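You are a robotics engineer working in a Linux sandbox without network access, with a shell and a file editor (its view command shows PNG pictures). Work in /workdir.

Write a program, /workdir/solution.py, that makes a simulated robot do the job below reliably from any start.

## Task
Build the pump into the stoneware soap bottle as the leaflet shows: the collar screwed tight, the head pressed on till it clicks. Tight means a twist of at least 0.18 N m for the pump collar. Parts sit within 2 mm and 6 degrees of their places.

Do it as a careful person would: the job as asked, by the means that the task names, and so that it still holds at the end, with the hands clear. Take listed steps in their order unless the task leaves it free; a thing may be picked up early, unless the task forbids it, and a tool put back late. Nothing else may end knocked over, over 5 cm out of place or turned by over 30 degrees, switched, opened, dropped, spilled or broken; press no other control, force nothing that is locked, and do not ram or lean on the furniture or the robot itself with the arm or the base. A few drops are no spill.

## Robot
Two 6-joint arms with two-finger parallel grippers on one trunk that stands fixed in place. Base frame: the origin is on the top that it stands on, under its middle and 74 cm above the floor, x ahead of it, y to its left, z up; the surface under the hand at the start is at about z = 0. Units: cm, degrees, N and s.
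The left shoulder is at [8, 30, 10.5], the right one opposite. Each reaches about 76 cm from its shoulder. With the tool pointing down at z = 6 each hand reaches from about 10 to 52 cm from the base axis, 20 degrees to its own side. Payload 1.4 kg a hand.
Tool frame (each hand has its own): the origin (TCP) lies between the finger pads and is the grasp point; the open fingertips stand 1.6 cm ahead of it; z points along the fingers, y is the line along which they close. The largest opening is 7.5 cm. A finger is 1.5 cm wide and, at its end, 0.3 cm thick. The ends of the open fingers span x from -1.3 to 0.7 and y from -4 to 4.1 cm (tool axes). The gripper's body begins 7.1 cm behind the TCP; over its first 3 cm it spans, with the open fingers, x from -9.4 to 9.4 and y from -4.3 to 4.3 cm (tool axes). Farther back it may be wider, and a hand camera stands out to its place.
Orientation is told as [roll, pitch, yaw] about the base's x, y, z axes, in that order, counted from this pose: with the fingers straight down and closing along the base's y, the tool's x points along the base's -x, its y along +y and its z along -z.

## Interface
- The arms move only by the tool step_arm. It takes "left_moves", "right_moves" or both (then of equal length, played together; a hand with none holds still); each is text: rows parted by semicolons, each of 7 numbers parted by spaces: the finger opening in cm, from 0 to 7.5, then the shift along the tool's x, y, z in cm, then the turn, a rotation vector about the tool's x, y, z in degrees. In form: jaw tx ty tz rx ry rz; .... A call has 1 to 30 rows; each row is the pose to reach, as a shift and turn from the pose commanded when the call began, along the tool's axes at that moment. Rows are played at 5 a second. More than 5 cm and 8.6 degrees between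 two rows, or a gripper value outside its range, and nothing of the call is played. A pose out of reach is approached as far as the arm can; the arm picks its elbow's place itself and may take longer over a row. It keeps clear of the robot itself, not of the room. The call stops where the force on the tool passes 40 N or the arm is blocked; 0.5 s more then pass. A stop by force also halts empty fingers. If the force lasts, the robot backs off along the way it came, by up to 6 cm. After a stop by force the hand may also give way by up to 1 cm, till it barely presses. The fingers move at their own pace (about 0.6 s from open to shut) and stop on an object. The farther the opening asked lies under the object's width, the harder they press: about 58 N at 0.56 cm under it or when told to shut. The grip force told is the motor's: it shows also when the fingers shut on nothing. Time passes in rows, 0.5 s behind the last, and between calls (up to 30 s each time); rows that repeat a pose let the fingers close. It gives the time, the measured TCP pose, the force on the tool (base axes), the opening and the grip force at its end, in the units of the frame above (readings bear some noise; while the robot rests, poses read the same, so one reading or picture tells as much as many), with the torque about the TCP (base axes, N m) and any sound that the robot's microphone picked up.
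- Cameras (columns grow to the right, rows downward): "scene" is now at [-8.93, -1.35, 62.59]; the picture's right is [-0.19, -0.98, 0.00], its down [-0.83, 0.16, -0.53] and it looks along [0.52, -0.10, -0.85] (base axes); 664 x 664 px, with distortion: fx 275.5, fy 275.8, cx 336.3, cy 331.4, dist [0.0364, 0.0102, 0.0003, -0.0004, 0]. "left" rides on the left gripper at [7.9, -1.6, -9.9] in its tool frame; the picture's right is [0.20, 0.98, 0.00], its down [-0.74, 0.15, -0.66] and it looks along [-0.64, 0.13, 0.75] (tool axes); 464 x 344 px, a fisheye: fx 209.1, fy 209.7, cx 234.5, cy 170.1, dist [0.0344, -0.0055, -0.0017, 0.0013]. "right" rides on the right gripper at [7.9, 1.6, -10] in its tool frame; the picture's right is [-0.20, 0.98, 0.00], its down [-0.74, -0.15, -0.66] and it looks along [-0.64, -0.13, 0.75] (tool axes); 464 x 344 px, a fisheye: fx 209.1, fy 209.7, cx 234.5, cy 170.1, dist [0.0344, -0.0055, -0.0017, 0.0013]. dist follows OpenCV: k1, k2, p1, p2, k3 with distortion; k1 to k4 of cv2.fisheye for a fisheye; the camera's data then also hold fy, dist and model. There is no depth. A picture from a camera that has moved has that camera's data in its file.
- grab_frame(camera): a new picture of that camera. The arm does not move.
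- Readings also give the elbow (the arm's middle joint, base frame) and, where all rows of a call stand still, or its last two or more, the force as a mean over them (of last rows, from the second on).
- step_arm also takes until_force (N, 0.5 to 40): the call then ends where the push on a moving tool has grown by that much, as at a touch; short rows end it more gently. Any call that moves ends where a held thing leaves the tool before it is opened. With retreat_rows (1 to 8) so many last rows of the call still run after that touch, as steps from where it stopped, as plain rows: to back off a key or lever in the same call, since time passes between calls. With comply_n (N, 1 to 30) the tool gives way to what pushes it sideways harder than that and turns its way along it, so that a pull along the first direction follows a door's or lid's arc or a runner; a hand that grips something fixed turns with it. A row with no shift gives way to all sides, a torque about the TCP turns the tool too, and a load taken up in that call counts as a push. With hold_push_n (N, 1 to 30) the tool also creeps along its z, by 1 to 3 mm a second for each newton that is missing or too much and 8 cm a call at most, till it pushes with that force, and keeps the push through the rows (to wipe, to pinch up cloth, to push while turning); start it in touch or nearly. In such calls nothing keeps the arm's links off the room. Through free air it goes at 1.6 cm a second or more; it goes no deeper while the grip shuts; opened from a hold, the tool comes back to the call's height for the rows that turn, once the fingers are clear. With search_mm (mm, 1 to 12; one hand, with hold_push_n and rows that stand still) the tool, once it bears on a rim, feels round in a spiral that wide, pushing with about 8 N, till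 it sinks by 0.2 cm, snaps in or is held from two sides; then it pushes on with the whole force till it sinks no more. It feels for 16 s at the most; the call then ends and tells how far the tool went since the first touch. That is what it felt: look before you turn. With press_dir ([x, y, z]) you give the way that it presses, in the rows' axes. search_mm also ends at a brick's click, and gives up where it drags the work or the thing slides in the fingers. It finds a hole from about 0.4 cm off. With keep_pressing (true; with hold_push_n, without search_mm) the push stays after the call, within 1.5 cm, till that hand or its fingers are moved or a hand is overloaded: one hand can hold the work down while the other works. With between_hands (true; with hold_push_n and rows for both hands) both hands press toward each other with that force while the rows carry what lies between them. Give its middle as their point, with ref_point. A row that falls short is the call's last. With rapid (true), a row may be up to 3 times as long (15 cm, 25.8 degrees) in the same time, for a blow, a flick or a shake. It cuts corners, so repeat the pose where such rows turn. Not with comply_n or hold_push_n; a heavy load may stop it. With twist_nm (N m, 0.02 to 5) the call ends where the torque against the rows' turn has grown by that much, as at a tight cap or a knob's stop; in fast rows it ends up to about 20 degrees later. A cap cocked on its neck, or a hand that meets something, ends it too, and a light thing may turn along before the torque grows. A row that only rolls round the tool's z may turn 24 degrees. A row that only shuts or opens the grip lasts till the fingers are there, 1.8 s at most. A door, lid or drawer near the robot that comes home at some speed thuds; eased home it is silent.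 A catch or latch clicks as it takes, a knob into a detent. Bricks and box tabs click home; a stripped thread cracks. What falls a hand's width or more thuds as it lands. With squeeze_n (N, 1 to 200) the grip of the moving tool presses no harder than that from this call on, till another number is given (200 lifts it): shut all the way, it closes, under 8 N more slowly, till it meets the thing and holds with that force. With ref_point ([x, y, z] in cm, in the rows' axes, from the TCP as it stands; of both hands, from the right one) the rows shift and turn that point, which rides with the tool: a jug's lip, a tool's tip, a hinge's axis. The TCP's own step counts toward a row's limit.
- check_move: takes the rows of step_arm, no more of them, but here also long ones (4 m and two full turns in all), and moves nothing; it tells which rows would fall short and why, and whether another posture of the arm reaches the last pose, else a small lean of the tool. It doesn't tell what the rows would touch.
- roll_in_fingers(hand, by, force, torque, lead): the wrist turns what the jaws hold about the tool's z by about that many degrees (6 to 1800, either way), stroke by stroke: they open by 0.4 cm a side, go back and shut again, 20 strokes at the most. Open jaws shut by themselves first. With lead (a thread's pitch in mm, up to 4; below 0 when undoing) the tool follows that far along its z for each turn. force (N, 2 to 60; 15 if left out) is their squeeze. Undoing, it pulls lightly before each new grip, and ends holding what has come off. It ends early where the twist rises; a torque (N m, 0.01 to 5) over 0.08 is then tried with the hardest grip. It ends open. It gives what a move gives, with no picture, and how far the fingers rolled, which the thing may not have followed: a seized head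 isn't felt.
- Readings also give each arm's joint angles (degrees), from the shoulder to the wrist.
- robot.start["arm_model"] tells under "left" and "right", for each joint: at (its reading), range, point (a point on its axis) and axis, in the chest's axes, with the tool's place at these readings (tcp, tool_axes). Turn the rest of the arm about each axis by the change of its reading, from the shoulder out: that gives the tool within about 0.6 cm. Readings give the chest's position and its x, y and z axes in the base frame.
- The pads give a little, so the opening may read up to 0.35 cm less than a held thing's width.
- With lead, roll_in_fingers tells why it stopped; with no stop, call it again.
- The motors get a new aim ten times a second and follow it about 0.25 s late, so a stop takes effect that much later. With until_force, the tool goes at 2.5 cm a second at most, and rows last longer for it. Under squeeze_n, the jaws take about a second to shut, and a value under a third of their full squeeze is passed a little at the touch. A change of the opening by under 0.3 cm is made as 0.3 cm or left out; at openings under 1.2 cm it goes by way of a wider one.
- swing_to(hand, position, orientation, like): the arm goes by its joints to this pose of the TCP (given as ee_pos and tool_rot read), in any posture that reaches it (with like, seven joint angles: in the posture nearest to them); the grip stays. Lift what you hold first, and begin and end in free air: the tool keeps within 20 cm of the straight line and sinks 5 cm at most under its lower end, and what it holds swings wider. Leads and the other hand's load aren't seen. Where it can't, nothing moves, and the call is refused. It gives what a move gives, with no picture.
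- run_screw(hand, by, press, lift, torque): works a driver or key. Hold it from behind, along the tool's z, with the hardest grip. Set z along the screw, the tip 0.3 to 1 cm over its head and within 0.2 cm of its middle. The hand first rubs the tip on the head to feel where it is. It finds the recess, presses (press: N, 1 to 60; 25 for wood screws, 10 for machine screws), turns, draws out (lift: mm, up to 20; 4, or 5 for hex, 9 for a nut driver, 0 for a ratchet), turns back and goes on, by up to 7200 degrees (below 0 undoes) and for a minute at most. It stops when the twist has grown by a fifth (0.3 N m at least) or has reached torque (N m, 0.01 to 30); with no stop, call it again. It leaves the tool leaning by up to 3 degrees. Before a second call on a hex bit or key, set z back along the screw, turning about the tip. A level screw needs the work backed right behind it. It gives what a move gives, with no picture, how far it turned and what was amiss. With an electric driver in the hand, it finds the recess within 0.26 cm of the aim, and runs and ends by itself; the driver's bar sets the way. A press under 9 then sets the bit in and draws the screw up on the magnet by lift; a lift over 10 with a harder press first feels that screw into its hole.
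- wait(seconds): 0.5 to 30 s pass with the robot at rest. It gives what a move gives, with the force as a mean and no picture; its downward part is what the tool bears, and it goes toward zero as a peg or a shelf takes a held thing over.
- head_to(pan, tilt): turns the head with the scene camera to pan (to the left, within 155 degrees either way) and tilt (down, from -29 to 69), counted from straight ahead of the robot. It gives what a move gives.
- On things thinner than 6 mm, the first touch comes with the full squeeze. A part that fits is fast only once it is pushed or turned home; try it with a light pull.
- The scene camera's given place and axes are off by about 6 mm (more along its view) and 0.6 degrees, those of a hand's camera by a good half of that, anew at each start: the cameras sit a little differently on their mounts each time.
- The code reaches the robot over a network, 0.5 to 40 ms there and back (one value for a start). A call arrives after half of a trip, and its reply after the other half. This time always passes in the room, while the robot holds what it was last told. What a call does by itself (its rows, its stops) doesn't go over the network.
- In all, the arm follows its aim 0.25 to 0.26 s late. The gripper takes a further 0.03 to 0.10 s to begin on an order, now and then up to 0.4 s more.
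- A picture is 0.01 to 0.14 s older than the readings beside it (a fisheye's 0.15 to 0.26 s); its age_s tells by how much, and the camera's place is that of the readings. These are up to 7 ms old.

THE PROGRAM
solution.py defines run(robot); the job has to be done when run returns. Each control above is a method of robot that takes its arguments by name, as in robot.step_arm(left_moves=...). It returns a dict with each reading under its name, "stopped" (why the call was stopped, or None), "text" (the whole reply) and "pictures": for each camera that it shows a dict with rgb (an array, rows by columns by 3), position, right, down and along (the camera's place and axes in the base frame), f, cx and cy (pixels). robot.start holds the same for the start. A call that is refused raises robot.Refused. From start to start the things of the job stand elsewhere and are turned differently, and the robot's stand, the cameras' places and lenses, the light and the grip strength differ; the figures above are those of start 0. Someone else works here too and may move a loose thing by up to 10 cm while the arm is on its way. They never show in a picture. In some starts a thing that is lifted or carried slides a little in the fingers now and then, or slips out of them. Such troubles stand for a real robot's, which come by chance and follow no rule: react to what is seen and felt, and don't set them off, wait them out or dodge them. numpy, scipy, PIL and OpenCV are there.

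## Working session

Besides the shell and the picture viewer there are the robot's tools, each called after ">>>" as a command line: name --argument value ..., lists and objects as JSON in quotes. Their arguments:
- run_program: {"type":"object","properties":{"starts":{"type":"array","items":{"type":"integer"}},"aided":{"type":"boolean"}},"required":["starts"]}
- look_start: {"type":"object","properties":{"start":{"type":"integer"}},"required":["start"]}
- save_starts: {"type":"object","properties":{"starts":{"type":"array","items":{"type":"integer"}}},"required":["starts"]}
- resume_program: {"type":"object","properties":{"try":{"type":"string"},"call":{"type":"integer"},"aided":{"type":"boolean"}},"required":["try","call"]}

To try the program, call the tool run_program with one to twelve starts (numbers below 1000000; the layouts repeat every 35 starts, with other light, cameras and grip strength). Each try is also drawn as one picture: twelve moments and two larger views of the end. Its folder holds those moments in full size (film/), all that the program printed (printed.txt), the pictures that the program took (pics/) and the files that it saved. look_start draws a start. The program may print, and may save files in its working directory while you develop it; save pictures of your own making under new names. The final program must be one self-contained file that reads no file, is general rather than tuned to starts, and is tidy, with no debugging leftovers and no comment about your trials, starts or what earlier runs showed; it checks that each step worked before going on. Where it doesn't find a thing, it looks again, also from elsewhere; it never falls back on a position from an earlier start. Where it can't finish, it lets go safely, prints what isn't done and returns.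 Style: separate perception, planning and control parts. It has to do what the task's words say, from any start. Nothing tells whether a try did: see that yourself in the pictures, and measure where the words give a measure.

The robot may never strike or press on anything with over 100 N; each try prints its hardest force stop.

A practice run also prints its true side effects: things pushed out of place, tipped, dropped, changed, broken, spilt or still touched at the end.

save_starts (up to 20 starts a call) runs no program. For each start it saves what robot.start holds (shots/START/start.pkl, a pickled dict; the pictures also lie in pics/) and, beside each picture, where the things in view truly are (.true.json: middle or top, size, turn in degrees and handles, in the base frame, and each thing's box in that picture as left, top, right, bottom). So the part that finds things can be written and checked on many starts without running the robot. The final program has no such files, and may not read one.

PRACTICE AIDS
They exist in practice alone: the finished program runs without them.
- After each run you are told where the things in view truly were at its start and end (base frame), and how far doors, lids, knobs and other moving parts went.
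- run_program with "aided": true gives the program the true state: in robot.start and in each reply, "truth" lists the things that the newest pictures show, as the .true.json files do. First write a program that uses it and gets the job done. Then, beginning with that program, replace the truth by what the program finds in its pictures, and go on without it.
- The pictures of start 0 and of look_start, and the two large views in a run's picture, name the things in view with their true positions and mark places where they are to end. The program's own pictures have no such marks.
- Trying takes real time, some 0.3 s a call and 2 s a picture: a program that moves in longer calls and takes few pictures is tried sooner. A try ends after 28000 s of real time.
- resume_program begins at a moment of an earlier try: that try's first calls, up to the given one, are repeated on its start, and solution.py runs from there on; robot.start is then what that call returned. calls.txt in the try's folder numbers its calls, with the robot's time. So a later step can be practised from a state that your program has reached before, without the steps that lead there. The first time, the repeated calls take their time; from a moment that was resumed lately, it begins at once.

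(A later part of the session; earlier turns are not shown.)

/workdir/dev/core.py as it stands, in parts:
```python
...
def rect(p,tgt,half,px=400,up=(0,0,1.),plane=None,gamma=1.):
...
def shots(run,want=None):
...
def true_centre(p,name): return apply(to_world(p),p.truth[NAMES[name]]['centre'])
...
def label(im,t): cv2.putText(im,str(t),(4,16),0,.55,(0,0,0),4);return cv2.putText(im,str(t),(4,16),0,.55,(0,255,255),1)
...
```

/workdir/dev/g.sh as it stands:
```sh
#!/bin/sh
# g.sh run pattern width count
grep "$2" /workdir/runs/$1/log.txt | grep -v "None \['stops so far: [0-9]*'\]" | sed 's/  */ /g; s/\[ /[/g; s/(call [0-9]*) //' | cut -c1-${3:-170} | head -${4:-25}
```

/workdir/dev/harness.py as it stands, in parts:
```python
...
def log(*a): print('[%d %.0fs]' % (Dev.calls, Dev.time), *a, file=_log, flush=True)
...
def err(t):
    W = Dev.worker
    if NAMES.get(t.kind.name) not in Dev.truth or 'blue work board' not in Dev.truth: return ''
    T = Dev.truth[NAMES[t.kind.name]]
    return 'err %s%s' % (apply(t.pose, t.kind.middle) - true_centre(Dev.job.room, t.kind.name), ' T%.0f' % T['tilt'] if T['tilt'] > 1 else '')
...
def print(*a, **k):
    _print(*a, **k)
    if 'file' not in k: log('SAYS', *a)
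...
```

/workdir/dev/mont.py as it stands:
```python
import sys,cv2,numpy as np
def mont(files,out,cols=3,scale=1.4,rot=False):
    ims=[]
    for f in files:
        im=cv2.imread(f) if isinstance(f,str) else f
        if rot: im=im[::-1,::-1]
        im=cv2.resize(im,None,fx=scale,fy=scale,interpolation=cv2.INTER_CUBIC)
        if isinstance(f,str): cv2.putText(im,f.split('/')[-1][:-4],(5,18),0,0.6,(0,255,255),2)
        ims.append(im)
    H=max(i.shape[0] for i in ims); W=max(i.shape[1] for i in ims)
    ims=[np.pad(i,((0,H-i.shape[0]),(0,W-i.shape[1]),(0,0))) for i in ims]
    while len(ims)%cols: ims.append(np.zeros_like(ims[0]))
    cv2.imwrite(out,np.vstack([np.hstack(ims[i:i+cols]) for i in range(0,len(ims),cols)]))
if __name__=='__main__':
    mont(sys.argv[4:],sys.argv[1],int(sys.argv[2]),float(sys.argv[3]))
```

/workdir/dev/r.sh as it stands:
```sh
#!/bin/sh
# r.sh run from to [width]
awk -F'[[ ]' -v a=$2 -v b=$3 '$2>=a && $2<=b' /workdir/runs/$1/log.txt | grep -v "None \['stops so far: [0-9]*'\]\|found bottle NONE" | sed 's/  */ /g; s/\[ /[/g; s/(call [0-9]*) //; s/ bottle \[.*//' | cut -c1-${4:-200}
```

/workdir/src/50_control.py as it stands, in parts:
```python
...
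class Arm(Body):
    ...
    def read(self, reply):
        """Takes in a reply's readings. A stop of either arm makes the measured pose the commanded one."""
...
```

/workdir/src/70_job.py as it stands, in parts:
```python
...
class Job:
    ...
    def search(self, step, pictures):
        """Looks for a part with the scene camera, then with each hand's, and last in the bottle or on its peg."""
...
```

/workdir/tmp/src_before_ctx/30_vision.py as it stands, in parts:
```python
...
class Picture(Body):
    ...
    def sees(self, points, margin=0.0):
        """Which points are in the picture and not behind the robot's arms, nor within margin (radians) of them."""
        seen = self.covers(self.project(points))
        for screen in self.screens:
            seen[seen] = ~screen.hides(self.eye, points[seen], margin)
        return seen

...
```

>>> run_program --starts '[141,144,146,147,149,152,157,160]' --aided true

```text
start 141: the program ran to its end; ended at 1375 s after 720 calls; force stops 0; side effects: none; picture: runs/036_start141/film.png
truly, at the start (base frame, cm): stoneware bottle middle [30.0, 2.7, 6.4], turned -34.0 degrees; neck gasket middle [22.9, 7.9, 2.3], turned -90.0 degrees; pump barrel middle [22.5, 18.9, 2.2], turned -87.0 degrees; valve ball middle [22.3, -7.6, 2.9], turned -90.0 degrees; pump spring middle [38.3, 16.6, 2.3], turned -81.0 degrees; pump piston middle [22.3, -0.7, 3.0], turned 64.0 degrees; pump collar middle [26.4, -22.0, 1.5], turned -12.0 degrees; pump head middle [14.1, 10.1, 2.3], turned -48.0 degrees; soap pump leaflet middle [59.4, 7.7, 13.3], turned -93.0 degrees; blue work board middle [28.3, 0.3, 2.4], turned -90.0 degrees; salts carton middle [49.5, 60.5, 1.0], turned -175.0 degrees; nail brush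 middle [61.0, 60.5, 1.1], turned 170.0 degrees; lavender soap middle [49.0, 68.5, 1.1], turned 175.0 degrees
truly, at the end (base frame, cm): stoneware bottle middle [30.0, 2.7, 6.4], turned -34.0 degrees; neck gasket middle [44.6, -24.4, 0.2], turned 164.0 degrees; pump barrel middle [22.5, 18.9, 2.2], turned -87.0 degrees; valve ball middle [22.3, -7.6, 2.9], turned -90.0 degrees; pump spring middle [38.3, 16.6, 2.3], turned -81.0 degrees; pump piston middle [22.3, -0.7, 3.0], turned 64.0 degrees; pump collar middle [26.4, -22.0, 1.5], turned -12.0 degrees; pump head middle [14.1, 10.1, 2.3], turned -48.0 degrees; blue work board middle [28.4, 0.3, 2.4], turned -90.0 degrees; soap pump leaflet middle [59.4, 7.7, 13.3], turned -93.0 degrees; salts carton middle [49.5, 60.5, 1.0], turned -175.0 degrees; upper deck middle [13.5, 70.0, 1.0], turned -90.0 degrees
the gasket slipped out of the fingers
the gasket is not where it was seen
the gasket is not to be seen in its place
the gasket is not to be seen in its place
the gasket is not to be seen in its place
the gasket is not to be seen in its place
the gasket is not to be seen in its place
the gasket is not to be seen in its place
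the gasket is not to be seen in its place
the gasket is not to be seen in its place
the gasket is not to be seen in its place
the fingers did not get hold of the gasket
the gasket is not where it was seen
the gasket is not to be seen in its place
the gasket is not to be seen in its place
the gasket could not be fitted
Not done: gasket, barrel, ball, spring, piston

start 144: the program ran to its end; ended at 782 s after 506 calls; force stops 0; side effects: none; picture: runs/036_start144/film.png
truly, at the start (base frame, cm): stoneware bottle middle [37.9, -3.1, 6.4], turned 82.0 degrees; neck gasket middle [26.1, 7.0, 2.3], turned -83.0 degrees; pump barrel middle [43.1, -11.0, 2.2], turned -165.0 degrees; valve ball middle [27.3, -8.4, 2.9], turned -83.0 degrees; pump spring middle [29.0, 15.9, 2.3], turned 54.0 degrees; pump piston middle [30.8, -6.8, 3.0], turned 15.0 degrees; pump collar middle [27.4, -18.7, 2.7], turned 35.0 degrees; pump head middle [43.6, 8.0, 2.3], turned -22.0 degrees; blue work board middle [32.4, 0.2, 2.4], turned -83.0 degrees; salts carton middle [54.5, 55.5, 1.0], turned -175.0 degrees; soap pump leaflet middle [61.7, 2.4, 13.3], turned -94.0 degrees; lavender soap middle [54.0, 63.5, 1.1], turned 175.0 degrees; nail brush middle [66.0, 55.5, 1.1], turned 170.0 degrees; gift box leaflet middle [35.1, 70.0, 13.3], turned 90.0 degrees; upper deck middle [18.5, 65.0, 1.0], turned -90.0 degrees; boat funnel middle [9.5, 58.5, 2.2], turned -90.0 degrees
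truly, at the end (base frame, cm): stoneware bottle middle [37.9, -3.1, 6.4], turned 82.0 degrees; neck gasket middle [37.9, -3.1, 11.8], turned -68.0 degrees; pump barrel middle [37.9, -3.1, 7.6], turned -158.0 degrees; pump piston middle [37.9, -3.1, 13.5], turned -12.0 degrees; pump collar middle [27.4, -18.7, 2.7], turned 35.0 degrees; pump head middle [43.6, 8.0, 2.3], turned -22.0 degrees; blue work board middle [32.4, 0.2, 2.4], turned -83.0 degrees; upper deck middle [18.5, 65.0, 1.0], turned -90.0 degrees; gift box leaflet middle [35.1, 70.0, 13.3], turned 90.0 degrees; salts carton middle [54.5, 55.5, 1.0], turned -175.0 degrees
the gasket slipped out of the fingers
the gasket has not come up with the fingers
the gasket has not come up with the fingers
the gasket has not come up with the fingers
the ball slipped out of the fingers
the piston slipped out of the fingers
The pump is built.

start 146: the program ran to its end; ended at 1235 s after 634 calls; force stops 0; side effects: none; picture: runs/036_start146/film.png
truly, at the start (base frame, cm): stoneware bottle middle [39.9, 3.7, 6.4], turned 167.0 degrees; neck gasket middle [25.2, 4.0, 2.3], turned -82.0 degrees; pump barrel middle [34.2, -19.6, 2.3], turned 23.0 degrees; valve ball middle [26.8, -11.4, 2.9], turned -82.0 degrees; pump spring middle [37.2, 15.0, 2.3], turned 34.0 degrees; pump piston middle [30.2, -9.6, 3.0], turned -31.0 degrees; pump collar middle [27.9, 15.1, 2.7], turned 129.0 degrees; pump head middle [25.6, -24.1, 2.3], turned 61.0 degrees; soap pump leaflet middle [59.9, -11.4, 13.3], turned -91.0 degrees; salts carton middle [54.5, 50.5, 1.0], turned -175.0 degrees; blue work board middle [31.6, -2.7, 2.4], turned -82.0 degrees; lavender soap middle [54.0, 58.5,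 1.1], turned 175.0 degrees; nail brush middle [66.0, 50.5, 1.1], turned 170.0 degrees; gift box leaflet middle [35.1, 65.0, 13.3], turned 90.0 degrees; upper deck middle [18.5, 60.0, 1.0], turned -90.0 degrees; boat funnel middle [9.5, 53.5, 2.2], turned -90.0 degrees
truly, at the end (base frame, cm): stoneware bottle middle [39.9, 3.7, 6.4], turned 167.0 degrees; neck gasket middle [39.9, 3.7, 11.8], turned 145.0 degrees; pump barrel middle [39.9, 3.7, 7.6], turned 85.0 degrees; valve ball middle [29.6, 23.8, 0.6], turned -93.0 degrees; pump spring middle [37.2, 15.1, 2.3], turned 34.0 degrees; pump piston middle [30.2, -9.6, 3.0], turned -31.0 degrees; pump collar middle [31.0, 11.1, 2.7], turned 129.0 degrees; pump head middle [25.6, -24.1, 2.3], turned 61.0 degrees; blue work board middle [31.6, -2.7, 2.4], turned -82.0 degrees; upper deck middle [18.5, 60.0, 1.0], turned -90.0 degrees; gift box leaflet middle [35.1, 65.0, 13.3], turned 90.0 degrees; salts carton middle [54.5, 50.5, 1.0], turned -175.0 degrees; soap pump leaflet middle [59.9, -11.4, 13.3], turned -91.0 degrees; lavender soap middle [54.0, 58.5, 1.1], turned 175.0 degrees
the gasket slipped out of the fingers
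the ball slipped out of the fingers
no hand can get at the ball
no hand can get at the ball
the ball is not where it was seen
no hand can get at the ball
no hand can get at the ball
the ball is not where it was seen
the ball is not where it was seen
no hand can get at the ball
the ball is not where it was seen
the ball is not where it was seen
the ball is not where it was seen
the ball is not where it was seen
no hand can get at the ball
no hand can get at the ball
the ball could not be fitted
Not done: ball, spring, piston

start 147: the program ran to its end; ended at 178 s after 97 calls; force stops 0; side effects: none; picture: runs/036_start147/film.png
truly, at the start (base frame, cm): stoneware bottle middle [37.9, 10.7, 6.4], turned -3.0 degrees; neck gasket middle [27.5, 19.5, 2.3], turned -90.0 degrees; pump barrel middle [46.1, -6.8, 2.2], turned -96.0 degrees; pump spring middle [17.5, 12.5, 1.1], turned -93.0 degrees; pump piston middle [32.8, 16.9, 3.0], turned -162.0 degrees; pump collar middle [32.9, 24.4, 2.7], turned -127.0 degrees; pump head middle [21.3, 19.8, 2.3], turned -108.0 degrees; blue work board middle [33.0, 12.0, 2.4], turned -90.0 degrees; soap pump leaflet middle [59.3, 17.5, 13.3], turned -90.0 degrees
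truly, at the end (base frame, cm): stoneware bottle middle [37.9, 10.7, 6.4], turned -3.0 degrees; neck gasket middle [30.1, 18.9, 1.4], turned -157.0 degrees; pump barrel middle [46.1, -6.8, 2.2], turned -96.0 degrees; valve ball middle [27.0, 4.0, 2.9], turned -90.0 degrees; pump spring middle [17.5, 12.5, 1.1], turned -93.0 degrees; pump piston middle [32.9, 16.9, 3.0], turned -162.0 degrees; pump collar middle [32.9, 24.4, 2.7], turned -127.0 degrees; pump head middle [21.3, 19.8, 2.3], turned -108.0 degrees; blue work board middle [33.0, 12.0, 2.4], turned -90.0 degrees; soap pump leaflet middle [59.3, 17.5, 13.3], turned -90.0 degrees
the gasket slipped out of the fingers
the gasket has not come up with the fingers
   arm, way = self.grip(step)
               ~~~~~~~~~^^^^^^
  File "solution.py", line 2483, in grip
    way, _ = self.approach(step)
             ~~~~~~~~~~~~~^^^^^^
  File "solution.py", line 2462, in approach
    self.make_room(arm, [thing.pose @ way.hold], way.opening)
    ~~~~~~~~~~~~~~^^^^^^^^^^^^^^^^^^^^^^^^^^^^^^^^^^^^^^^^^^^
  File "solution.py", line 2365, in make_room
    self.park(self.other(arm))
    ~~~~~~~~~^^^^^^^^^^^^^^^^^
  File "solution.py", line 2359, in park
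    return np.abs(arm.angles - rest).max() < 3 or self._drive(arm, rest, 2.0) or self._drive(arm, rest, 0.8)
                  ~~~~~~~~~~~^~~~~~
TypeError: unsupported operand type(s) for -: 'float' and 'NoneType'

start 149: the program ran to its end; ended at 859 s after 569 calls; force stops 0; side effects: none; picture: runs/036_start149/film.png
truly, at the start (base frame, cm): stoneware bottle middle [35.0, -5.8, 6.4], turned 69.0 degrees; neck gasket middle [22.3, 2.4, 2.3], turned -92.0 degrees; pump barrel middle [27.0, -23.7, 2.2], turned -176.0 degrees; pump spring middle [16.6, 4.1, 2.3], turned -49.0 degrees; pump piston middle [26.1, 1.5, 3.0], turned -109.0 degrees; pump collar middle [20.1, -7.2, 2.7], turned 82.0 degrees; pump head middle [34.9, -30.3, 1.1], turned 95.0 degrees; salts carton middle [49.5, 50.5, 1.0], turned -175.0 degrees; soap pump leaflet middle [57.5, -10.3, 13.3], turned -80.0 degrees; blue work board middle [27.5, -5.3, 2.4], turned -92.0 degrees; nail brush middle [61.0, 50.5, 1.1], turned 170.0 degrees; lavender soap middle [49.0, 58.5, 1.1], turned 175.0 degrees; gift box leaflet middle [30.1, 65.0, 13.3], turned 90.0 degrees; balm tin middle [60.5, 58.5, 1.0], turned 90.0 degrees; upper deck middle [13.5, 60.0, 1.0], turned -90.0 degrees; teal gift box inner wall middle [56.0, 67.9, 0.2], turned to -0.0 degrees (shut 90.0, open 0.0)
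truly, at the end (base frame, cm): stoneware bottle middle [35.0, -5.8, 6.4], turned 69.0 degrees; neck gasket middle [35.1, -5.7, 11.8], turned 119.0 degrees; pump barrel middle [35.1, -5.7, 7.6], turned 89.0 degrees; pump piston middle [35.1, -5.8, 13.5], turned 164.0 degrees; pump collar middle [20.1, -7.2, 2.7], turned 82.0 degrees; pump head middle [34.9, -30.3, 1.1], turned 95.0 degrees; blue work board middle [27.5, -5.3, 2.4], turned -92.0 degrees; salts carton middle [49.5, 50.5, 1.0], turned -175.0 degrees; gift box leaflet middle [30.1, 65.0, 13.3], turned 90.0 degrees; upper deck middle [13.5, 60.0, 1.0], turned -90.0 degrees; soap pump leaflet middle [57.5, -10.3, 13.3], turned -80.0 degrees; lavender soap middle [49.0, 58.5, 1.1], turned 175.0 degrees; nail brush middle [61.0, 50.5, 1.1], turned 170.0 degrees
truly, parts that move: teal gift box inner wall turns from 90 (shut) to 0 (open) degrees: -0 at the start, -0 to -0 on the way, -0 at the end
the gasket slipped out of the fingers
the spring slipped out of the fingers
the spring is not where it was seen
the spring does not go in
the spring was heard to fall
the piston slipped out of the fingers
The pump is built.

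start 152: the program ran to its end; ended at 1107 s after 563 calls; force stops 0; side effects: none; picture: runs/036_start152/film.png
truly, at the start (base frame, cm): stoneware bottle middle [29.0, -8.0, 6.4], turned -90.0 degrees; neck gasket middle [22.5, -0.5, 2.3], turned -90.0 degrees; pump barrel middle [43.6, -6.3, 1.5], turned -149.0 degrees; valve ball middle [22.0, -16.0, 2.9], turned -90.0 degrees; pump spring middle [14.8, -2.7, 2.3], turned -52.0 degrees; pump piston middle [34.5, -15.5, 3.0], turned -90.0 degrees; pump collar middle [16.7, 5.0, 2.7], turned -92.0 degrees; pump head middle [25.5, 6.9, 2.3], turned 76.0 degrees; salts carton middle [49.5, 50.5, 1.0], turned -175.0 degrees; soap pump leaflet middle [57.6, -9.4, 13.3], turned -93.0 degrees; blue work board middle [28.0, -8.0, 2.4], turned -90.0 degrees; nail brush middle [61.0, 50.5, 1.1], turned 170.0 degrees; lavender soap middle [49.0, 58.5, 1.1], turned 175.0 degrees; gift box leaflet middle [30.1, 65.0, 13.3], turned 90.0 degrees; balm tin middle [60.5, 58.5, 1.0], turned 90.0 degrees; upper deck middle [13.5, 60.0, 1.0], turned -90.0 degrees
truly, at the end (base frame, cm): stoneware bottle middle [29.0, -8.0, 6.4], turned -90.0 degrees; neck gasket middle [24.6, -0.4, 1.9], turned -138.0 degrees; pump barrel middle [43.6, -6.3, 1.5], turned -149.0 degrees; valve ball middle [22.0, -16.0, 2.9], turned -90.0 degrees; pump spring middle [14.8, -2.7, 2.3], turned -52.0 degrees; pump piston middle [34.5, -15.5, 3.0], turned -90.0 degrees; pump collar middle [16.7, 5.0, 2.7], turned -92.0 degrees; pump head middle [25.5, 6.9, 2.3], turned 76.0 degrees; blue work board middle [28.0, -8.0, 2.4], turned -90.0 degrees; salts carton middle [49.5, 50.5, 1.0], turned -175.0 degrees;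 upper deck middle [13.5, 60.0, 1.0], turned -90.0 degrees; gift box leaflet middle [30.1, 65.0, 13.3], turned 90.0 degrees; soap pump leaflet middle [57.6, -9.4, 13.3], turned -93.0 degrees; lavender soap middle [49.0, 58.5, 1.1], turned 175.0 degrees; nail brush middle [61.0, 50.5, 1.1], turned 170.0 degrees
the gasket slipped out of the fingers
the gasket has not come up with the fingers
the gasket is not to be seen in its place
the gasket has not come up with the fingers
the gasket has not come up with the fingers
no hand can get at the gasket
the gasket is not where it was seen
no hand can get at the gasket
no hand can get at the gasket
the gasket is not to be seen in its place
the gasket is not to be seen in its place
the gasket is not where it was seen
the gasket has not come up with the fingers
the fingers did not get hold of the gasket
the gasket has not come up with the fingers
the gasket could not be fitted
Not done: gasket, barrel, ball, spring, piston

start 157: the program ran to its end; ended at 1045 s after 512 calls; force stops 0; side effects: none; picture: runs/036_start157/film.png
truly, at the start (base frame, cm): stoneware bottle middle [36.9, 3.8, 6.4], turned 9.0 degrees; neck gasket middle [28.9, 8.0, 2.3], turned -96.0 degrees; pump barrel middle [18.2, 4.3, 1.5], turned 138.0 degrees; pump spring middle [42.6, -1.5, 2.3], turned -124.0 degrees; pump piston middle [29.6, -4.8, 3.0], turned 25.0 degrees; pump collar middle [44.5, -10.8, 2.7], turned -150.0 degrees; pump head middle [21.7, -8.0, 2.3], turned -97.0 degrees; blue work board middle [33.5, 0.0, 2.4], turned -96.0 degrees; salts carton middle [54.5, 55.5, 1.0], turned -175.0 degrees; soap pump leaflet middle [62.3, -3.8, 13.3], turned -89.0 degrees; lavender soap middle [54.0,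 63.5, 1.1], turned 175.0 degrees; nail brush middle [66.0, 55.5, 1.1], turned 170.0 degrees; gift box leaflet middle [35.1, 70.0, 13.3], turned 90.0 degrees; upper deck middle [18.5, 65.0, 1.0], turned -90.0 degrees; boat funnel middle [9.5, 58.5, 2.2], turned -90.0 degrees; balm tin middle [65.5, 63.5, 1.0], turned 90.0 degrees
truly, at the end (base frame, cm): stoneware bottle middle [36.9, 3.8, 6.4], turned 9.0 degrees; neck gasket middle [31.1, 18.2, 1.4], turned -57.0 degrees; pump barrel middle [18.2, 4.2, 1.5], turned 138.0 degrees; valve ball middle [26.7, -7.4, 2.9], turned -96.0 degrees; pump spring middle [42.6, -1.5, 2.3], turned -124.0 degrees; pump piston middle [29.6, -4.8, 3.0], turned 25.0 degrees; pump collar middle [44.5, -10.8, 2.7], turned -150.0 degrees; pump head middle [21.7, -8.0, 2.3], turned -97.0 degrees; blue work board middle [33.5, 0.0, 2.4], turned -96.0 degrees; boat funnel middle [9.5, 58.5, 2.2], turned -90.0 degrees; upper deck middle [18.5, 65.0, 1.0], turned -90.0 degrees; boat funnel middle [9.5, 64.0, 2.2], turned -90.0 degrees; salts carton middle [54.5, 55.5, 1.0], turned -175.0 degrees; gift box leaflet middle [35.1, 70.0, 13.3], turned 90.0 degrees
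the gasket slipped out of the fingers
the gasket is not where it was seen
the gasket has not come up with the fingers
the gasket is not where it was seen
no hand can get at the gasket
no hand can get at the gasket
no hand can get at the gasket
no hand can get at the gasket
the gasket is not where it was seen
no hand can get at the gasket
the gasket has not come up with the fingers
the gasket is not where it was seen
no hand can get at the gasket
the gasket is not where it was seen
the gasket is not where it was seen
the gasket could not be fitted
Not done: gasket, barrel, ball, spring, piston

start 160: the program ran to its end; ended at 974 s after 579 calls; force stops 0; side effects: none; picture: runs/036_start160/film.png
truly, at the start (base frame, cm): stoneware bottle middle [39.5, 7.6, 6.4], turned 45.0 degrees; neck gasket middle [28.4, 10.9, 2.3], turned -93.0 degrees; pump barrel middle [27.0, 19.5, 2.2], turned -9.0 degrees; valve ball middle [27.1, -4.6, 2.9], turned -93.0 degrees; pump spring middle [22.8, -7.5, 2.3], turned 8.0 degrees; pump piston middle [30.0, 1.8, 3.0], turned 144.0 degrees; pump collar middle [26.5, -19.0, 1.5], turned 53.0 degrees; pump head middle [31.7, -9.2, 2.3], turned 157.0 degrees; blue work board middle [33.5, 3.1, 2.4], turned -93.0 degrees; soap pump leaflet middle [63.7, 7.4, 13.3], turned -95.0 degrees; salts carton middle [54.5, 60.5, 1.0], turned -175.0 degrees; lavender soap middle [54.0, 68.5, 1.1], turned 175.0 degrees
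truly, at the end (base frame, cm): stoneware bottle middle [39.6, 7.6, 6.4], turned 44.0 degrees; neck gasket middle [39.7, 7.7, 11.8], turned -22.0 degrees; pump barrel middle [39.7, 7.6, 7.6], turned 45.0 degrees; pump piston middle [39.7, 7.6, 13.5], turned 47.0 degrees; pump collar middle [26.5, -19.1, 1.5], turned 53.0 degrees; pump head middle [31.7, -9.2, 2.3], turned 157.0 degrees; blue work board middle [33.5, 3.1, 2.4], turned -93.0 degrees; boat funnel middle [9.5, 63.5, 2.2], turned -90.0 degrees; upper deck middle [18.5, 70.0, 1.0], turned -90.0 degrees; boat funnel middle [9.5, 69.0, 2.2], turned -90.0 degrees
the barrel slipped out of the fingers
the ball slipped out of the fingers
the ball is not where it was seen
the ball is not where it was seen
the ball is not where it was seen
the ball is not where it was seen
the spring slipped out of the fingers
the piston slipped out of the fingers
The pump is built.
```

```bash
cd /workdir; sh dev/r.sh 036_start147 52 100 200 | grep -v "rival\|^  File\|^    " | sed 's/| bottle [^|]*//' | head -40
```

```text
[52 98s] gripped gasket pad off [0.02 0.08 -0.03] gap 2.93 q [-26. -5. 39. 44. -6. 19.] lag [0.06 -1.05 0.14 -0.17 -0.18 0.25]
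[57 107s] measured #2 pics [30] 
[60 110s] DROPPED gasket [31.66 17.22 10.84]
[61 112s] SAYS the gasket slipped out of the fingers
[69 124s] found gasket fit 0.67 at [30. 18.54 1.25] t2 err [-0.05 0.04 -0.02] T180
[72 128s] measured #3 pics [36] | gasket 0.96/104 t0.5 err [-0.09 0.05 -0.05] T180
[72 128s] WAY gasket cost 2.0 left 1 lean 53 open 4.22 cpu 22
[76 138s] measured #4 pics [38] | gasket 0.46/21 t0.5 err [-0.09 0.02 -0.06] T180
[76 138s] fill gasket 0.0 0.0
[81 144s] before grip gasket pad off [0.02 -0. -0.09] gap 4.22 q [-37. -27. 70. 1. 23. -21.] lag [-0.02 0.07 -0.02 0. 0.1 -0. ]
[82 148s] gripped gasket pad off [0.05 0.06 -0.08] gap 2.66 q [-37. -27. 70. 1. 23. -21.] lag [-0.11 0.08 -0.01 0.01 0.1 0. ]
[84 150s] measured #5 pics [39] | gasket 0.01/93 t0.2 err [-0.22 -0.05 3.14] T180
[85 152s] SAYS the gasket has not come up with the fingers
[90 161s] measured #6 pics [41] | gasket 0.96/108 t0.8 err [-0.1 -0.03 -0.05] T180
[90 161s] WAY gasket cost 2.1 right 1 lean 53 open 4.22 cpu 26
[97 178s] measured #7 pics [44] | gasket 0.33/12 t0.8 err [-0.1 -0.03 -0.05] T180
[97 178s] fill gasket 0.0 0.0
[97 178s] measured #8 pics [41, 44] | gasket 0.91/118 t0.7 err [-0.1 -0.02 -0.05] T180
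[97 178s] WAY gasket cost 2.3 right 1 lean 53 open 4.22 cpu 28
[97 178s] Traceback (most recent call last):
[97 178s] END TRUE bottle origin [0. 0. 0.] tilt 0 yaw -3.0
[97 178s] END TRUE gasket origin [-7.8 8.2 0.07] tilt 180 yaw -157.0
[97 178s] END TRUE barrel origin [8.2 -17.5 -4.39] tilt 84 yaw -96.0
[97 178s] END TRUE ball origin [-10.9 -6.7 1.7] tilt 0 yaw -90.0
[97 178s] END TRUE spring origin [-20.4 1.8 -1.2] tilt 0 yaw -93.0
[97 178s] END TRUE piston origin [-5. 6.2 0.01] tilt 0 yaw -162.0
[97 178s] END TRUE collar origin [-5. 13.7 0.04] tilt 0 yaw -127.0
[97 178s] END TRUE head origin [-16.6 9.1 -0. ] tilt 0 yaw -108.0
[97 178s] real 262 s cpu 28 s, 97 calls, 45 pictures
```

```bash
cd /workdir && for r in 141 157; do echo == $r; sh dev/g.sh 036_start$r "DROPPED\|found gasket\|WAY\|gripped\|SAYS\|fill" 150 26; done
```

```text
== 141
[41 70s] fill gasket 0.90055674 0.33663237
[41 70s] WAY gasket cost 0.2 right 0 lean 15 open 4.22 cpu 17
[48 86s] fill gasket 0.94188964 0.30336848
[51 92s] gripped gasket pad off [-0.07 0.07 -0.04] gap 2.83 q [65. 30. -4. 55. 14. -54.] lag [-0.12 1.08 0.11 -0.07 0.48 -0.5 ]
[55 103s] SAYS the gasket slipped out of the fingers
[62 111s] found gasket fit 0.52 at [14.67 13.25 1.3 ] t67 err [-30.64 37.81 1.15]
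[69 121s] SAYS the gasket is not where it was seen
[74 128s] found gasket NONE
[85 148s] found gasket NONE
[96 171s] found gasket fit 0.51 at [45.5 -24.64 0.04] t2 err [0.07 -0.09 -0.02]
[99 177s] WAY gasket cost 3.2 right 1 lean 53 open 4.22 cpu 35
[103 187s] fill gasket 0.9918117 0.8810915
[115 203s] gripped gasket pad off [-0.07 0.18 0.45] gap 2.62 q [14. 3. 52. -14. -16. 14.] lag [0.03 0.15 -0.01 -0. -0.09 0. ]
[178 289s] SAYS the gasket is not to be seen in its place
[185 304s] found gasket NONE
[197 328s] found gasket NONE
[210 357s] found gasket NONE
[225 382s] SAYS the gasket is not to be seen in its place
[233 400s] found gasket NONE
[244 420s] found gasket NONE
[255 439s] found gasket NONE
[269 464s] SAYS the gasket is not to be seen in its place
[276 479s] found gasket NONE
[288 508s] found gasket NONE
[300 532s] found gasket NONE
[316 562s] SAYS the gasket is not to be seen in its place
== 157
[41 75s] fill gasket 0.5745327 0.1808111
[41 75s] WAY gasket cost 0.2 left 0 lean 23 open 4.22 cpu 16
[45 82s] fill gasket 0.7462823 0.22525404
[49 89s] gripped gasket pad off [0.06 -0.02 0.02] gap 2.88 q [-38. 11. 22. 49. -21. 64.] lag [0.04 0.15 0.11 -0.15 -0.19 -0.64]
[53 96s] DROPPED gasket [32.28 18.94 11.01]
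[54 98s] SAYS the gasket slipped out of the fingers
[60 105s] found gasket NONE
[72 138s] found gasket NONE
[83 159s] found gasket fit 0.41 at [24.82 -7.82 2.2 ] t46 err [-7.71 -26.51 0.9 ]
[89 171s] SAYS the gasket is not where it was seen
[95 182s] found gasket NONE
[107 214s] found gasket NONE
[118 234s] found gasket fit 0.46 at [32.46 18.87 1.2 ] t1 err [-0.16 0.16 -0.06]
[121 242s] WAY gasket cost 1.9 right 1 lean 53 open 4.22 cpu 42
[128 261s] fill gasket 0.94705945 0.77183235
[135 272s] gripped gasket pad off [0.06 0.08 0.03] gap 2.48 q [69. 37. 1. 8. -31. 29.] lag [0.09 0.11 -0.05 0.03 -0.01 -0.01]
[138 275s] SAYS the gasket has not come up with the fingers
[144 286s] found gasket fit 0.56 at [20.22 1.46 1.32] t68 err [-12.28 -17.16 -0.03]
[147 291s] SAYS the gasket is not where it was seen
[152 300s] found gasket NONE
[163 319s] found gasket NONE
[174 339s] found gasket fit 0.37 at [11.86 -29.42 1.39] t77 err [-20.89 -48.05 0.02]
[180 354s] SAYS no hand can get at the gasket
[185 370s] found gasket NONE
[197 393s] found gasket NONE
[208 412s] found gasket fit 0.53 at [11.92 -28.62 1.34] t70 err [-20.83 -47.25 -0.02]
```

```bash
cd /workdir && for r in 144 146 149 152; do echo == $r; sh dev/g.sh 036_start$r "found gasket fit\|WAY gasket\|gripped gasket\|before grip gasket\|SEAT gasket" 128 16 | tail -n +4; done; grep -h "gripped gasket" runs/02[45]*/log.txt runs/03[35]*/log.txt | sed 's/.*gap \([0-9.]*\).*/\1/' | sort | uniq -c | tr '\n' ' '; grep -n "def gripper_spheres" -B30 -A22 src/20_shapes.py src/31_kinds.py | sed 's/^src[^ ]*py.[0-9]*.//' | head -90
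```

```text
== 144
[66 108s] found gasket fit 0.59 at [28.21 10.19 1.26] t3 err [-0.45 0.03 -0.01]
[69 114s] WAY gasket cost 2.1 left 1 lean 53 open 4.22 cpu 23
[78 131s] before grip gasket pad off [-0.1 -0.11 -0.15] gap 4.27 q [-37. -26. 70. -4. -13. 8.] lag [0.02 0.08 -0.02 -0.01 0.01 0
[79 134s] gripped gasket pad off [-0.05 -0.08 -0.16] gap 2.48 q [-37. -26. 70. -4. -13. 8.] lag [-0.05 0.01 0.02 0.01 0.03 0.01]
[87 144s] WAY gasket cost 2.0 left 1 lean 53 open 4.22 cpu 27
[91 153s] WAY gasket cost 2.2 left 1 lean 53 open 4.22 cpu 30
[99 163s] before grip gasket pad off [-0.11 -0.07 -0.08] gap 4.27 q [-21. 12. 32. 57. -51. 102.] lag [0.12 0.08 0. 0.02 0. 0.1 ]
[100 166s] gripped gasket pad off [-0.07 -0.02 -0.08] gap 2.48 q [-21. 12. 32. 57. -51. 103.] lag [0.03 0.08 -0.01 0. 0.01 -0. ]
[108 179s] found gasket fit 0.60 at [27.97 10.37 1.3 ] t5 err [-0.5 0. 0.04]
[111 184s] WAY gasket cost 2.0 right 1 lean 53 open 4.22 cpu 34
[123 206s] before grip gasket pad off [0.01 0.03 0.01] gap 4.2 q [67. 14. 36. -10. -15. 12.] lag [0.04 0.06 0. -0.01 -0.08 0.01]
[124 209s] gripped gasket pad off [0.03 0.03 0.01] gap 2.47 q [67. 14. 36. -10. -15. 12.] lag [0.05 0.06 0.01 -0. -0.08 0.01]
[132 221s] found gasket fit 0.60 at [28.19 10.51 1.29] t4 err [-0.47 0.03 0.03]
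== 146
[67 124s] found gasket fit 0.62 at [35.92 0.45 1.23] t2 err [-0.25 0.06 -0.04]
[70 130s] WAY gasket cost 3.2 right 1 lean 53 open 4.22 cpu 23
[81 150s] before grip gasket pad off [0.02 -0.04 -0.03] gap 4.27 q [32. 19. 26. 16. 46. -51.] lag [0.13 0.07 0.02 -0.05 0.01 0.0
[82 154s] gripped gasket pad off [-0.06 0.03 -0.04] gap 2.48 q [32. 19. 26. 16. 46. -51.] lag [0.04 0.1 -0.03 -0.02 0.01 0.1 ]
[107 188s] SEAT gasket [0.09 -0.04 0.02] TRUE gasket origin [-0.1 0. 10.46] tilt 0 yaw 145.0 bottle [39.9, 3.7, 6.4] tilt 0 yaw 
== 149
[64 132s] found gasket fit 0.54 at [22.73 2.92 1.37] t7 err [-0.07 -0.01 -0.6 ] T30
[74 152s] WAY gasket cost 0.0 right 0 lean 30 open 4.22 cpu 28
[83 172s] before grip gasket pad off [-0.02 -0.01 -0.07] gap 4.2 q [71. 28. -0. 63. 2. -64.] lag [0.04 -1.3 0.1 -0.11 -0.21 -0.5
[84 175s] gripped gasket pad off [-0.03 0.03 -0.06] gap 2.9 q [71. 28. -0. 63. 2. -64.] lag [0.01 -1.26 0.09 -0.04 -0.18 -0.59]
[109 209s] SEAT gasket [0.04 -0.04 1.04] TRUE gasket origin [0. 0.1 10.46] tilt 0 yaw 119.0 bottle [35.0, -5.8, 6.4] tilt 0 yaw 
== 152
[59 98s] found gasket fit 0.59 at [25.92 -1.14 1.24] t2 err [-0.24 0.29 -0.52] T25
[65 109s] WAY gasket cost 0.4 right 0 lean 30 open 4.22 cpu 23
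[71 121s] before grip gasket pad off [-0.02 -0.07 -0.04] gap 4.21 q [66. 21. 13. 58. -5. -79.] lag [0.08 0.93 0.1 -0.73 -0.18 0.
[72 124s] gripped gasket pad off [-0. 0.01 -0.11] gap 2.65 q [66. 21. 13. 58. -5. -79.] lag [0.07 0.82 0.1 -0.52 -0.19 0.1 ]
[83 143s] WAY gasket cost 0.1 left 0 lean 30 open 4.22 cpu 29
[92 165s] before grip gasket pad off [-0.05 0.03 -0.05] gap 4.21 q [-68. 15. 20. 53. 3. 104.] lag [0.09 0.87 0.05 -0.74 -0.13 -0
[93 168s] gripped gasket pad off [-0.02 -0.03 -0.05] gap 2.65 q [-68. 15. 20. 53. 3. 104.] lag [0.07 0.88 0.03 -0.56 -0.1 -0.54]
[153 263s] found gasket fit 0.61 at [25.89 -0.07 1.37] t7 err [-0.35 0.04 -0.5 ] T26
[159 274s] WAY gasket cost 0.2 left 0 lean 38 open 4.22 cpu 61
[168 294s] before grip gasket pad off [-0.06 0.05 0. ] gap 4.21 q [-58. 18. 14. 53. 10. -64.] lag [-0.07 0.93 0.08 -0.9 0.13 -0.
[169 297s] gripped gasket pad off [0.03 -0.02 -0.03] gap 2.65 q [-58. 18. 14. 52. 10. -64.] lag [-0.11 0.85 0.11 -0.68 0.11 -0.1
[200 355s] found gasket fit 0.52 at [26.38 0.06 1.72] t22 err [-0.02 0.09 -0.06] T23
[206 368s] WAY gasket cost 0.3 left 0 lean 30 open 4.22 cpu 74
      1 2.81       2 2.82       4 2.83       2 2.84       8 2.85       2 2.86       2 2.88       3 2.89       6 2.9       3 2.91       4 2.92       2 2.93       4 2.94             normal = unit(np.cross(along, eye - spine))
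            normal *= np.sign(normal @ out)
            run = np.arange(1 - BOARD_HALF[1 - axis], BOARD_HALF[1 - axis] - 0.9, max(step, 0.6))
            points.append(spine + BOARD_BEVEL * normal + run[:, None] * along)
            normals.append(np.tile(normal, (len(run), 1)))
        return np.vstack(points), np.vstack(normals)


def rod(start, end, radius, count):
    """Spheres (x, y, z, radius) along a line."""
    return np.column_stack([np.linspace(start, end, count), np.full(count, radius)])


def finger_spheres():
    rows = []
    for z, back in ((1.45, -0.7), (1.05, -1.1), (0.6, -1.55), (0.1, -2.0), (-0.5, -2.6), (-1.2, -3.3),
                    (-2.0, -4.1), (-2.9, -5.1), (-3.9, -7.0), (-5.2, -9.7)):
        r = np.interp(z, [-4.5, -1.0, 1.4], [1.05, 0.36, 0.15])
        rows.append(rod([back + r, r, z], [0.68 - r, r, z], r, int((0.68 - back) / max(0.45, 1.3 * r)) + 1))
    return np.vstack(rows)


FINGER_SPHERES = finger_spheres()
FINGER_TIP = [(1.38, -0.43, 0.65, 0, 0.29), (-1.0, -2.56, 0.65, 0.05, 0.69)]
FINGER_ROOT = [(-1.0, -2.56, 0.65, 0.05, 0.69), (-4.0, -5.25, 0.65, 0.26, 1.87)]
FINGER_HULLS = [loft(*FINGER_TIP), loft(*FINGER_ROOT, (-5.7, -9.5, 0.65, 0.3, 2.25))]
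FOREARM_RADII = [4.2, 5.4, 5.8, 5.8, 5.6, 5.0, 4.2]
PALM_HULL = loft((-5.5, -9.7, 0.7, -4.6, 4.6), (-8.6, -9.7, 0.7, -4.6, 4.6))


def gripper_spheres(hand, gap):
    finger = FINGER_SPHERES + [0, gap / 2, 0, 0]
    wide = max(4.4, gap / 2 + 2.3) - 1.5
    camera = [7.9, -1.6 * SIDE[hand], -10.7]
    return np.vstack([finger, finger * [1, -1, 1, 1], rod([-4.4, 0, -9.5], [-4.4, 0, -18], 3.1, 4),
                      *[rod([x, -wide, -6.9], [x, wide, -6.9], 1.9, 4) for x in (-8, -5.7, -3.4, -1.1)],
                      rod([0, 0, -11.6], camera, 0.8, 6), [[*camera, 1.7]]])


class Figure:
    """An arm as it stands at joint angles q, as spheres; `load` adds spheres in the tool's frame."""

    def __init__(self, hand, base, q, gap, load=None):
        points, axes, tool = chain(hand, q)
        points, axes = apply(base, points), axes @ base[:3, :3].T
        self.tool, self.gap = base @ tool, gap
        hand_part = gripper_spheres(hand, gap)
        if load is not None:
            hand_part = np.vstack([load, hand_part])
        hand_part[:, :3] = apply(self.tool, hand_part[:, :3])
        self.links = np.vstack([rod(points[4] + axes[4] * 3.5, points[4] + axes[4] * 6.5, 3.5, 2),
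                                rod(points[2], points[3], FOREARM_RADII, 7), rod(points[3], points[4], 3.6, 3)[1:]])
        self.spheres = np.vstack([hand_part, self.links])
```

```bash
cd /workdir && sh dev/r.sh 036_start141 100 150 260 | grep "measured\|grip" | sed 's/| bottle [^|]*//' | cut -c1-130 | head -8; sh dev/r.sh 036_start146 76 100 260 | grep "measured\|grip" | sed 's/| bottle [^|]*//' | cut -c1-130; sh dev/r.sh 036_start152 60 112 260 | grep "measured\|rival" | sed 's/| bottle [^|]*//' | cut -c1-130 | head -12; grep -n "FIXTURES\|PEG_SEATS" -A4 src/31_kinds.py; python3 - <<'EOF'
import glob,re,collections
S=collections.defaultdict(list)
for f in sorted(glob.glob('/workdir/runs/02[45]_*/log.txt')+glob.glob('/workdir/runs/03[35]_*/log.txt')):
    L=open(f).read().split('\n')
    for i,l in enumerate(L):
        if '] gate ' in l:
            m=re.search(r'\| (\w+) ([\d.]+)/(\d+) t[\d.]+ err[^|]*$',L[i-1])
            if m: S[m.group(1)].append(float(m.group(2)))
for k,v in S.items(): v.sort(); print(k,len(v),v[:8],v[len(v)//2])
EOF
```

```text
[103 187s] measured #4 pics [56] | gasket 0.89/112 t0.2 err [0.16 -0.25 -0.11]
[114 200s] before grip gasket pad off [-0.05 0.11 0.43] gap 4.21 q [14. 3. 52. -14. -16. 14.] lag [0.07 0.09 0.04 -0.03 -0.07 0.01
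[115 203s] gripped gasket pad off [-0.07 0.18 0.45] gap 2.62 q [14. 3. 52. -14. -16. 14.] lag [0.03 0.15 -0.01 -0. -0.09 0. ]
[117 205s] measured #5 pics [57] | gasket 0.66/122 t6.4 err [0.17 0.18 2.96]
[121 213s] measured #6 pics [59] 
[127 226s] measured #7 pics [61, 62] | gasket 0.11/180 t1.2 err [-13.75 27.98 13.81]
[131 232s] measured #8 pics [63, 64] | gasket 0.13/169 t2.7 err [-14.05 27.59 13.65]
[136 236s] measured #9 pics [65, 66] | gasket 0.09/140 t0.9 err [-14.16 27.45 13.15]
[76 144s] measured #4 pics [39] | gasket 0.89/119 t0.4 err [-0.01 0.23 -0.08]
[81 150s] before grip gasket pad off [0.02 -0.04 -0.03] gap 4.27 q [32. 19. 26. 16. 46. -51.] lag [0.13 0.07 0.02 -0.05 0.01 0.09]
[82 154s] gripped gasket pad off [-0.06 0.03 -0.04] gap 2.48 q [32. 19. 26. 16. 46. -51.] lag [0.04 0.1 -0.03 -0.02 0.01 0.1 ]
[84 155s] measured #5 pics [40] | gasket 0.48/92 t1.3 err [0.09 -0.05 0.09]
[88 162s] measured #6 pics [42] 
[94 175s] measured #7 pics [44, 45] | gasket 0.60/185 t1.6 err [-0.05 0.09 0. ] T3
[98 180s] measured #8 pics [46, 47] | gasket 0.58/166 t1.0 err [-0.05 0.07 -0.01] T2
[62 104s] rival gasket score 0.93 fit 0.73 t22 -> t24 support 0.97
[62 104s] measured #2 pics [33] | gasket 0.97/116 t24.5 err [-0.01 0.07 0.01] T25
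[65 109s] rival gasket score 1.99 fit 0.74 t26 -> t24 support 0.97
[65 109s] measured #3 pics [33, 35] | gasket 0.97/231 t24.2 err [-0.03 0.04 0.04] T25
[69 118s] measured #4 pics [37] | gasket 0.83/107 t24.1 err [0.04 0.04 0.01] T25
[74 126s] measured #5 pics [38] | gasket 0.00/103 t24.0 err [-0.1 -1.31 3.04] T31
[80 135s] rival gasket score 1.20 fit 0.75 t25 -> t25 support 0.86
[80 135s] rival gasket score 1.15 fit 0.59 t3 -> t0 support 0.43
[80 135s] measured #6 pics [40] | gasket 0.86/107 t25.1 err [0.02 0.03 -0.05] T26
[83 143s] rival gasket score 2.14 fit 0.70 t26 -> t25 support 0.88
[83 143s] measured #7 pics [40, 42] | gasket 0.88/227 t24.9 err [0.02 0.05 -0.07] T26
[90 162s] measured #8 pics [45] | gasket 0.86/105 t25.0 err [0.02 0.11 -0.05] T26
91:PEG_SEATS = {GASKET: (-5.5, 7.5, 2.12), BALL: (-6.0, -8.0, 2.95)}  # on the board, as are the fixtures' places
92:FIXTURES = [(BLOCK, (6, 13)), (peg(1.12, 0.9), PEG_SEATS[GASKET][:2]), (peg(0.6, 1.15), PEG_SEATS[BALL][:2]),
93-            (peg(0.42, 0.82), (-4.5, 14)), (peg(0.42, 0.6), (5.5, -14))]
gasket 129 [0.44, 0.45, 0.49, 0.5, 0.51, 0.51, 0.51, 0.51] 0.67
barrel 218 [0.35, 0.39, 0.4, 0.4, 0.42, 0.42, 0.42, 0.42] 0.6
spring 343 [0.19, 0.25, 0.25, 0.26, 0.26, 0.26, 0.27, 0.27] 0.43
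piston 136 [0.49, 0.49, 0.51, 0.51, 0.52, 0.53, 0.54, 0.54] 0.7
collar 175 [0.43, 0.5, 0.51, 0.51, 0.52, 0.53, 0.53, 0.53] 0.62
head 146 [0.41, 0.44, 0.44, 0.45, 0.45, 0.46, 0.46, 0.46] 0.6
ball 65 [0.27, 0.27, 0.28, 0.29, 0.3, 0.31, 0.32, 0.35] 0.44
```

```bash
cd /workdir && python3 - <<'EOF'
import sys; sys.path.insert(0,'dev')
from core import *
ims=[]
for run,lo,hi,name in (('036_start152',59,70,'gasket'),('036_start141',56,104,'gasket'),('036_start157',55,122,'gasket')):
    P=shots(run,lambda i,s: lo<=s['call']<=hi)
    last=P[-1]; c=true_centre(last,name); k=0; scene=0
    for p in P:
        if not p.sees(c[None])[0] or (p.camera=='scene' and scene): continue
        scene|=p.camera=='scene'
        im,to=rect(p,c,4,px=200); ims.append(label(im,'%s %d %s'%(run[-3:],p.index,p.camera))); k+=1
        if k==6: break
    while len(ims)%6: ims.append(ims[0]*0)
cv2.imwrite('tmp/o.png',np.vstack([np.hstack(ims[i:i+6]) for i in range(0,len(ims),6)]))
EOF
```

```text
(no output)
```

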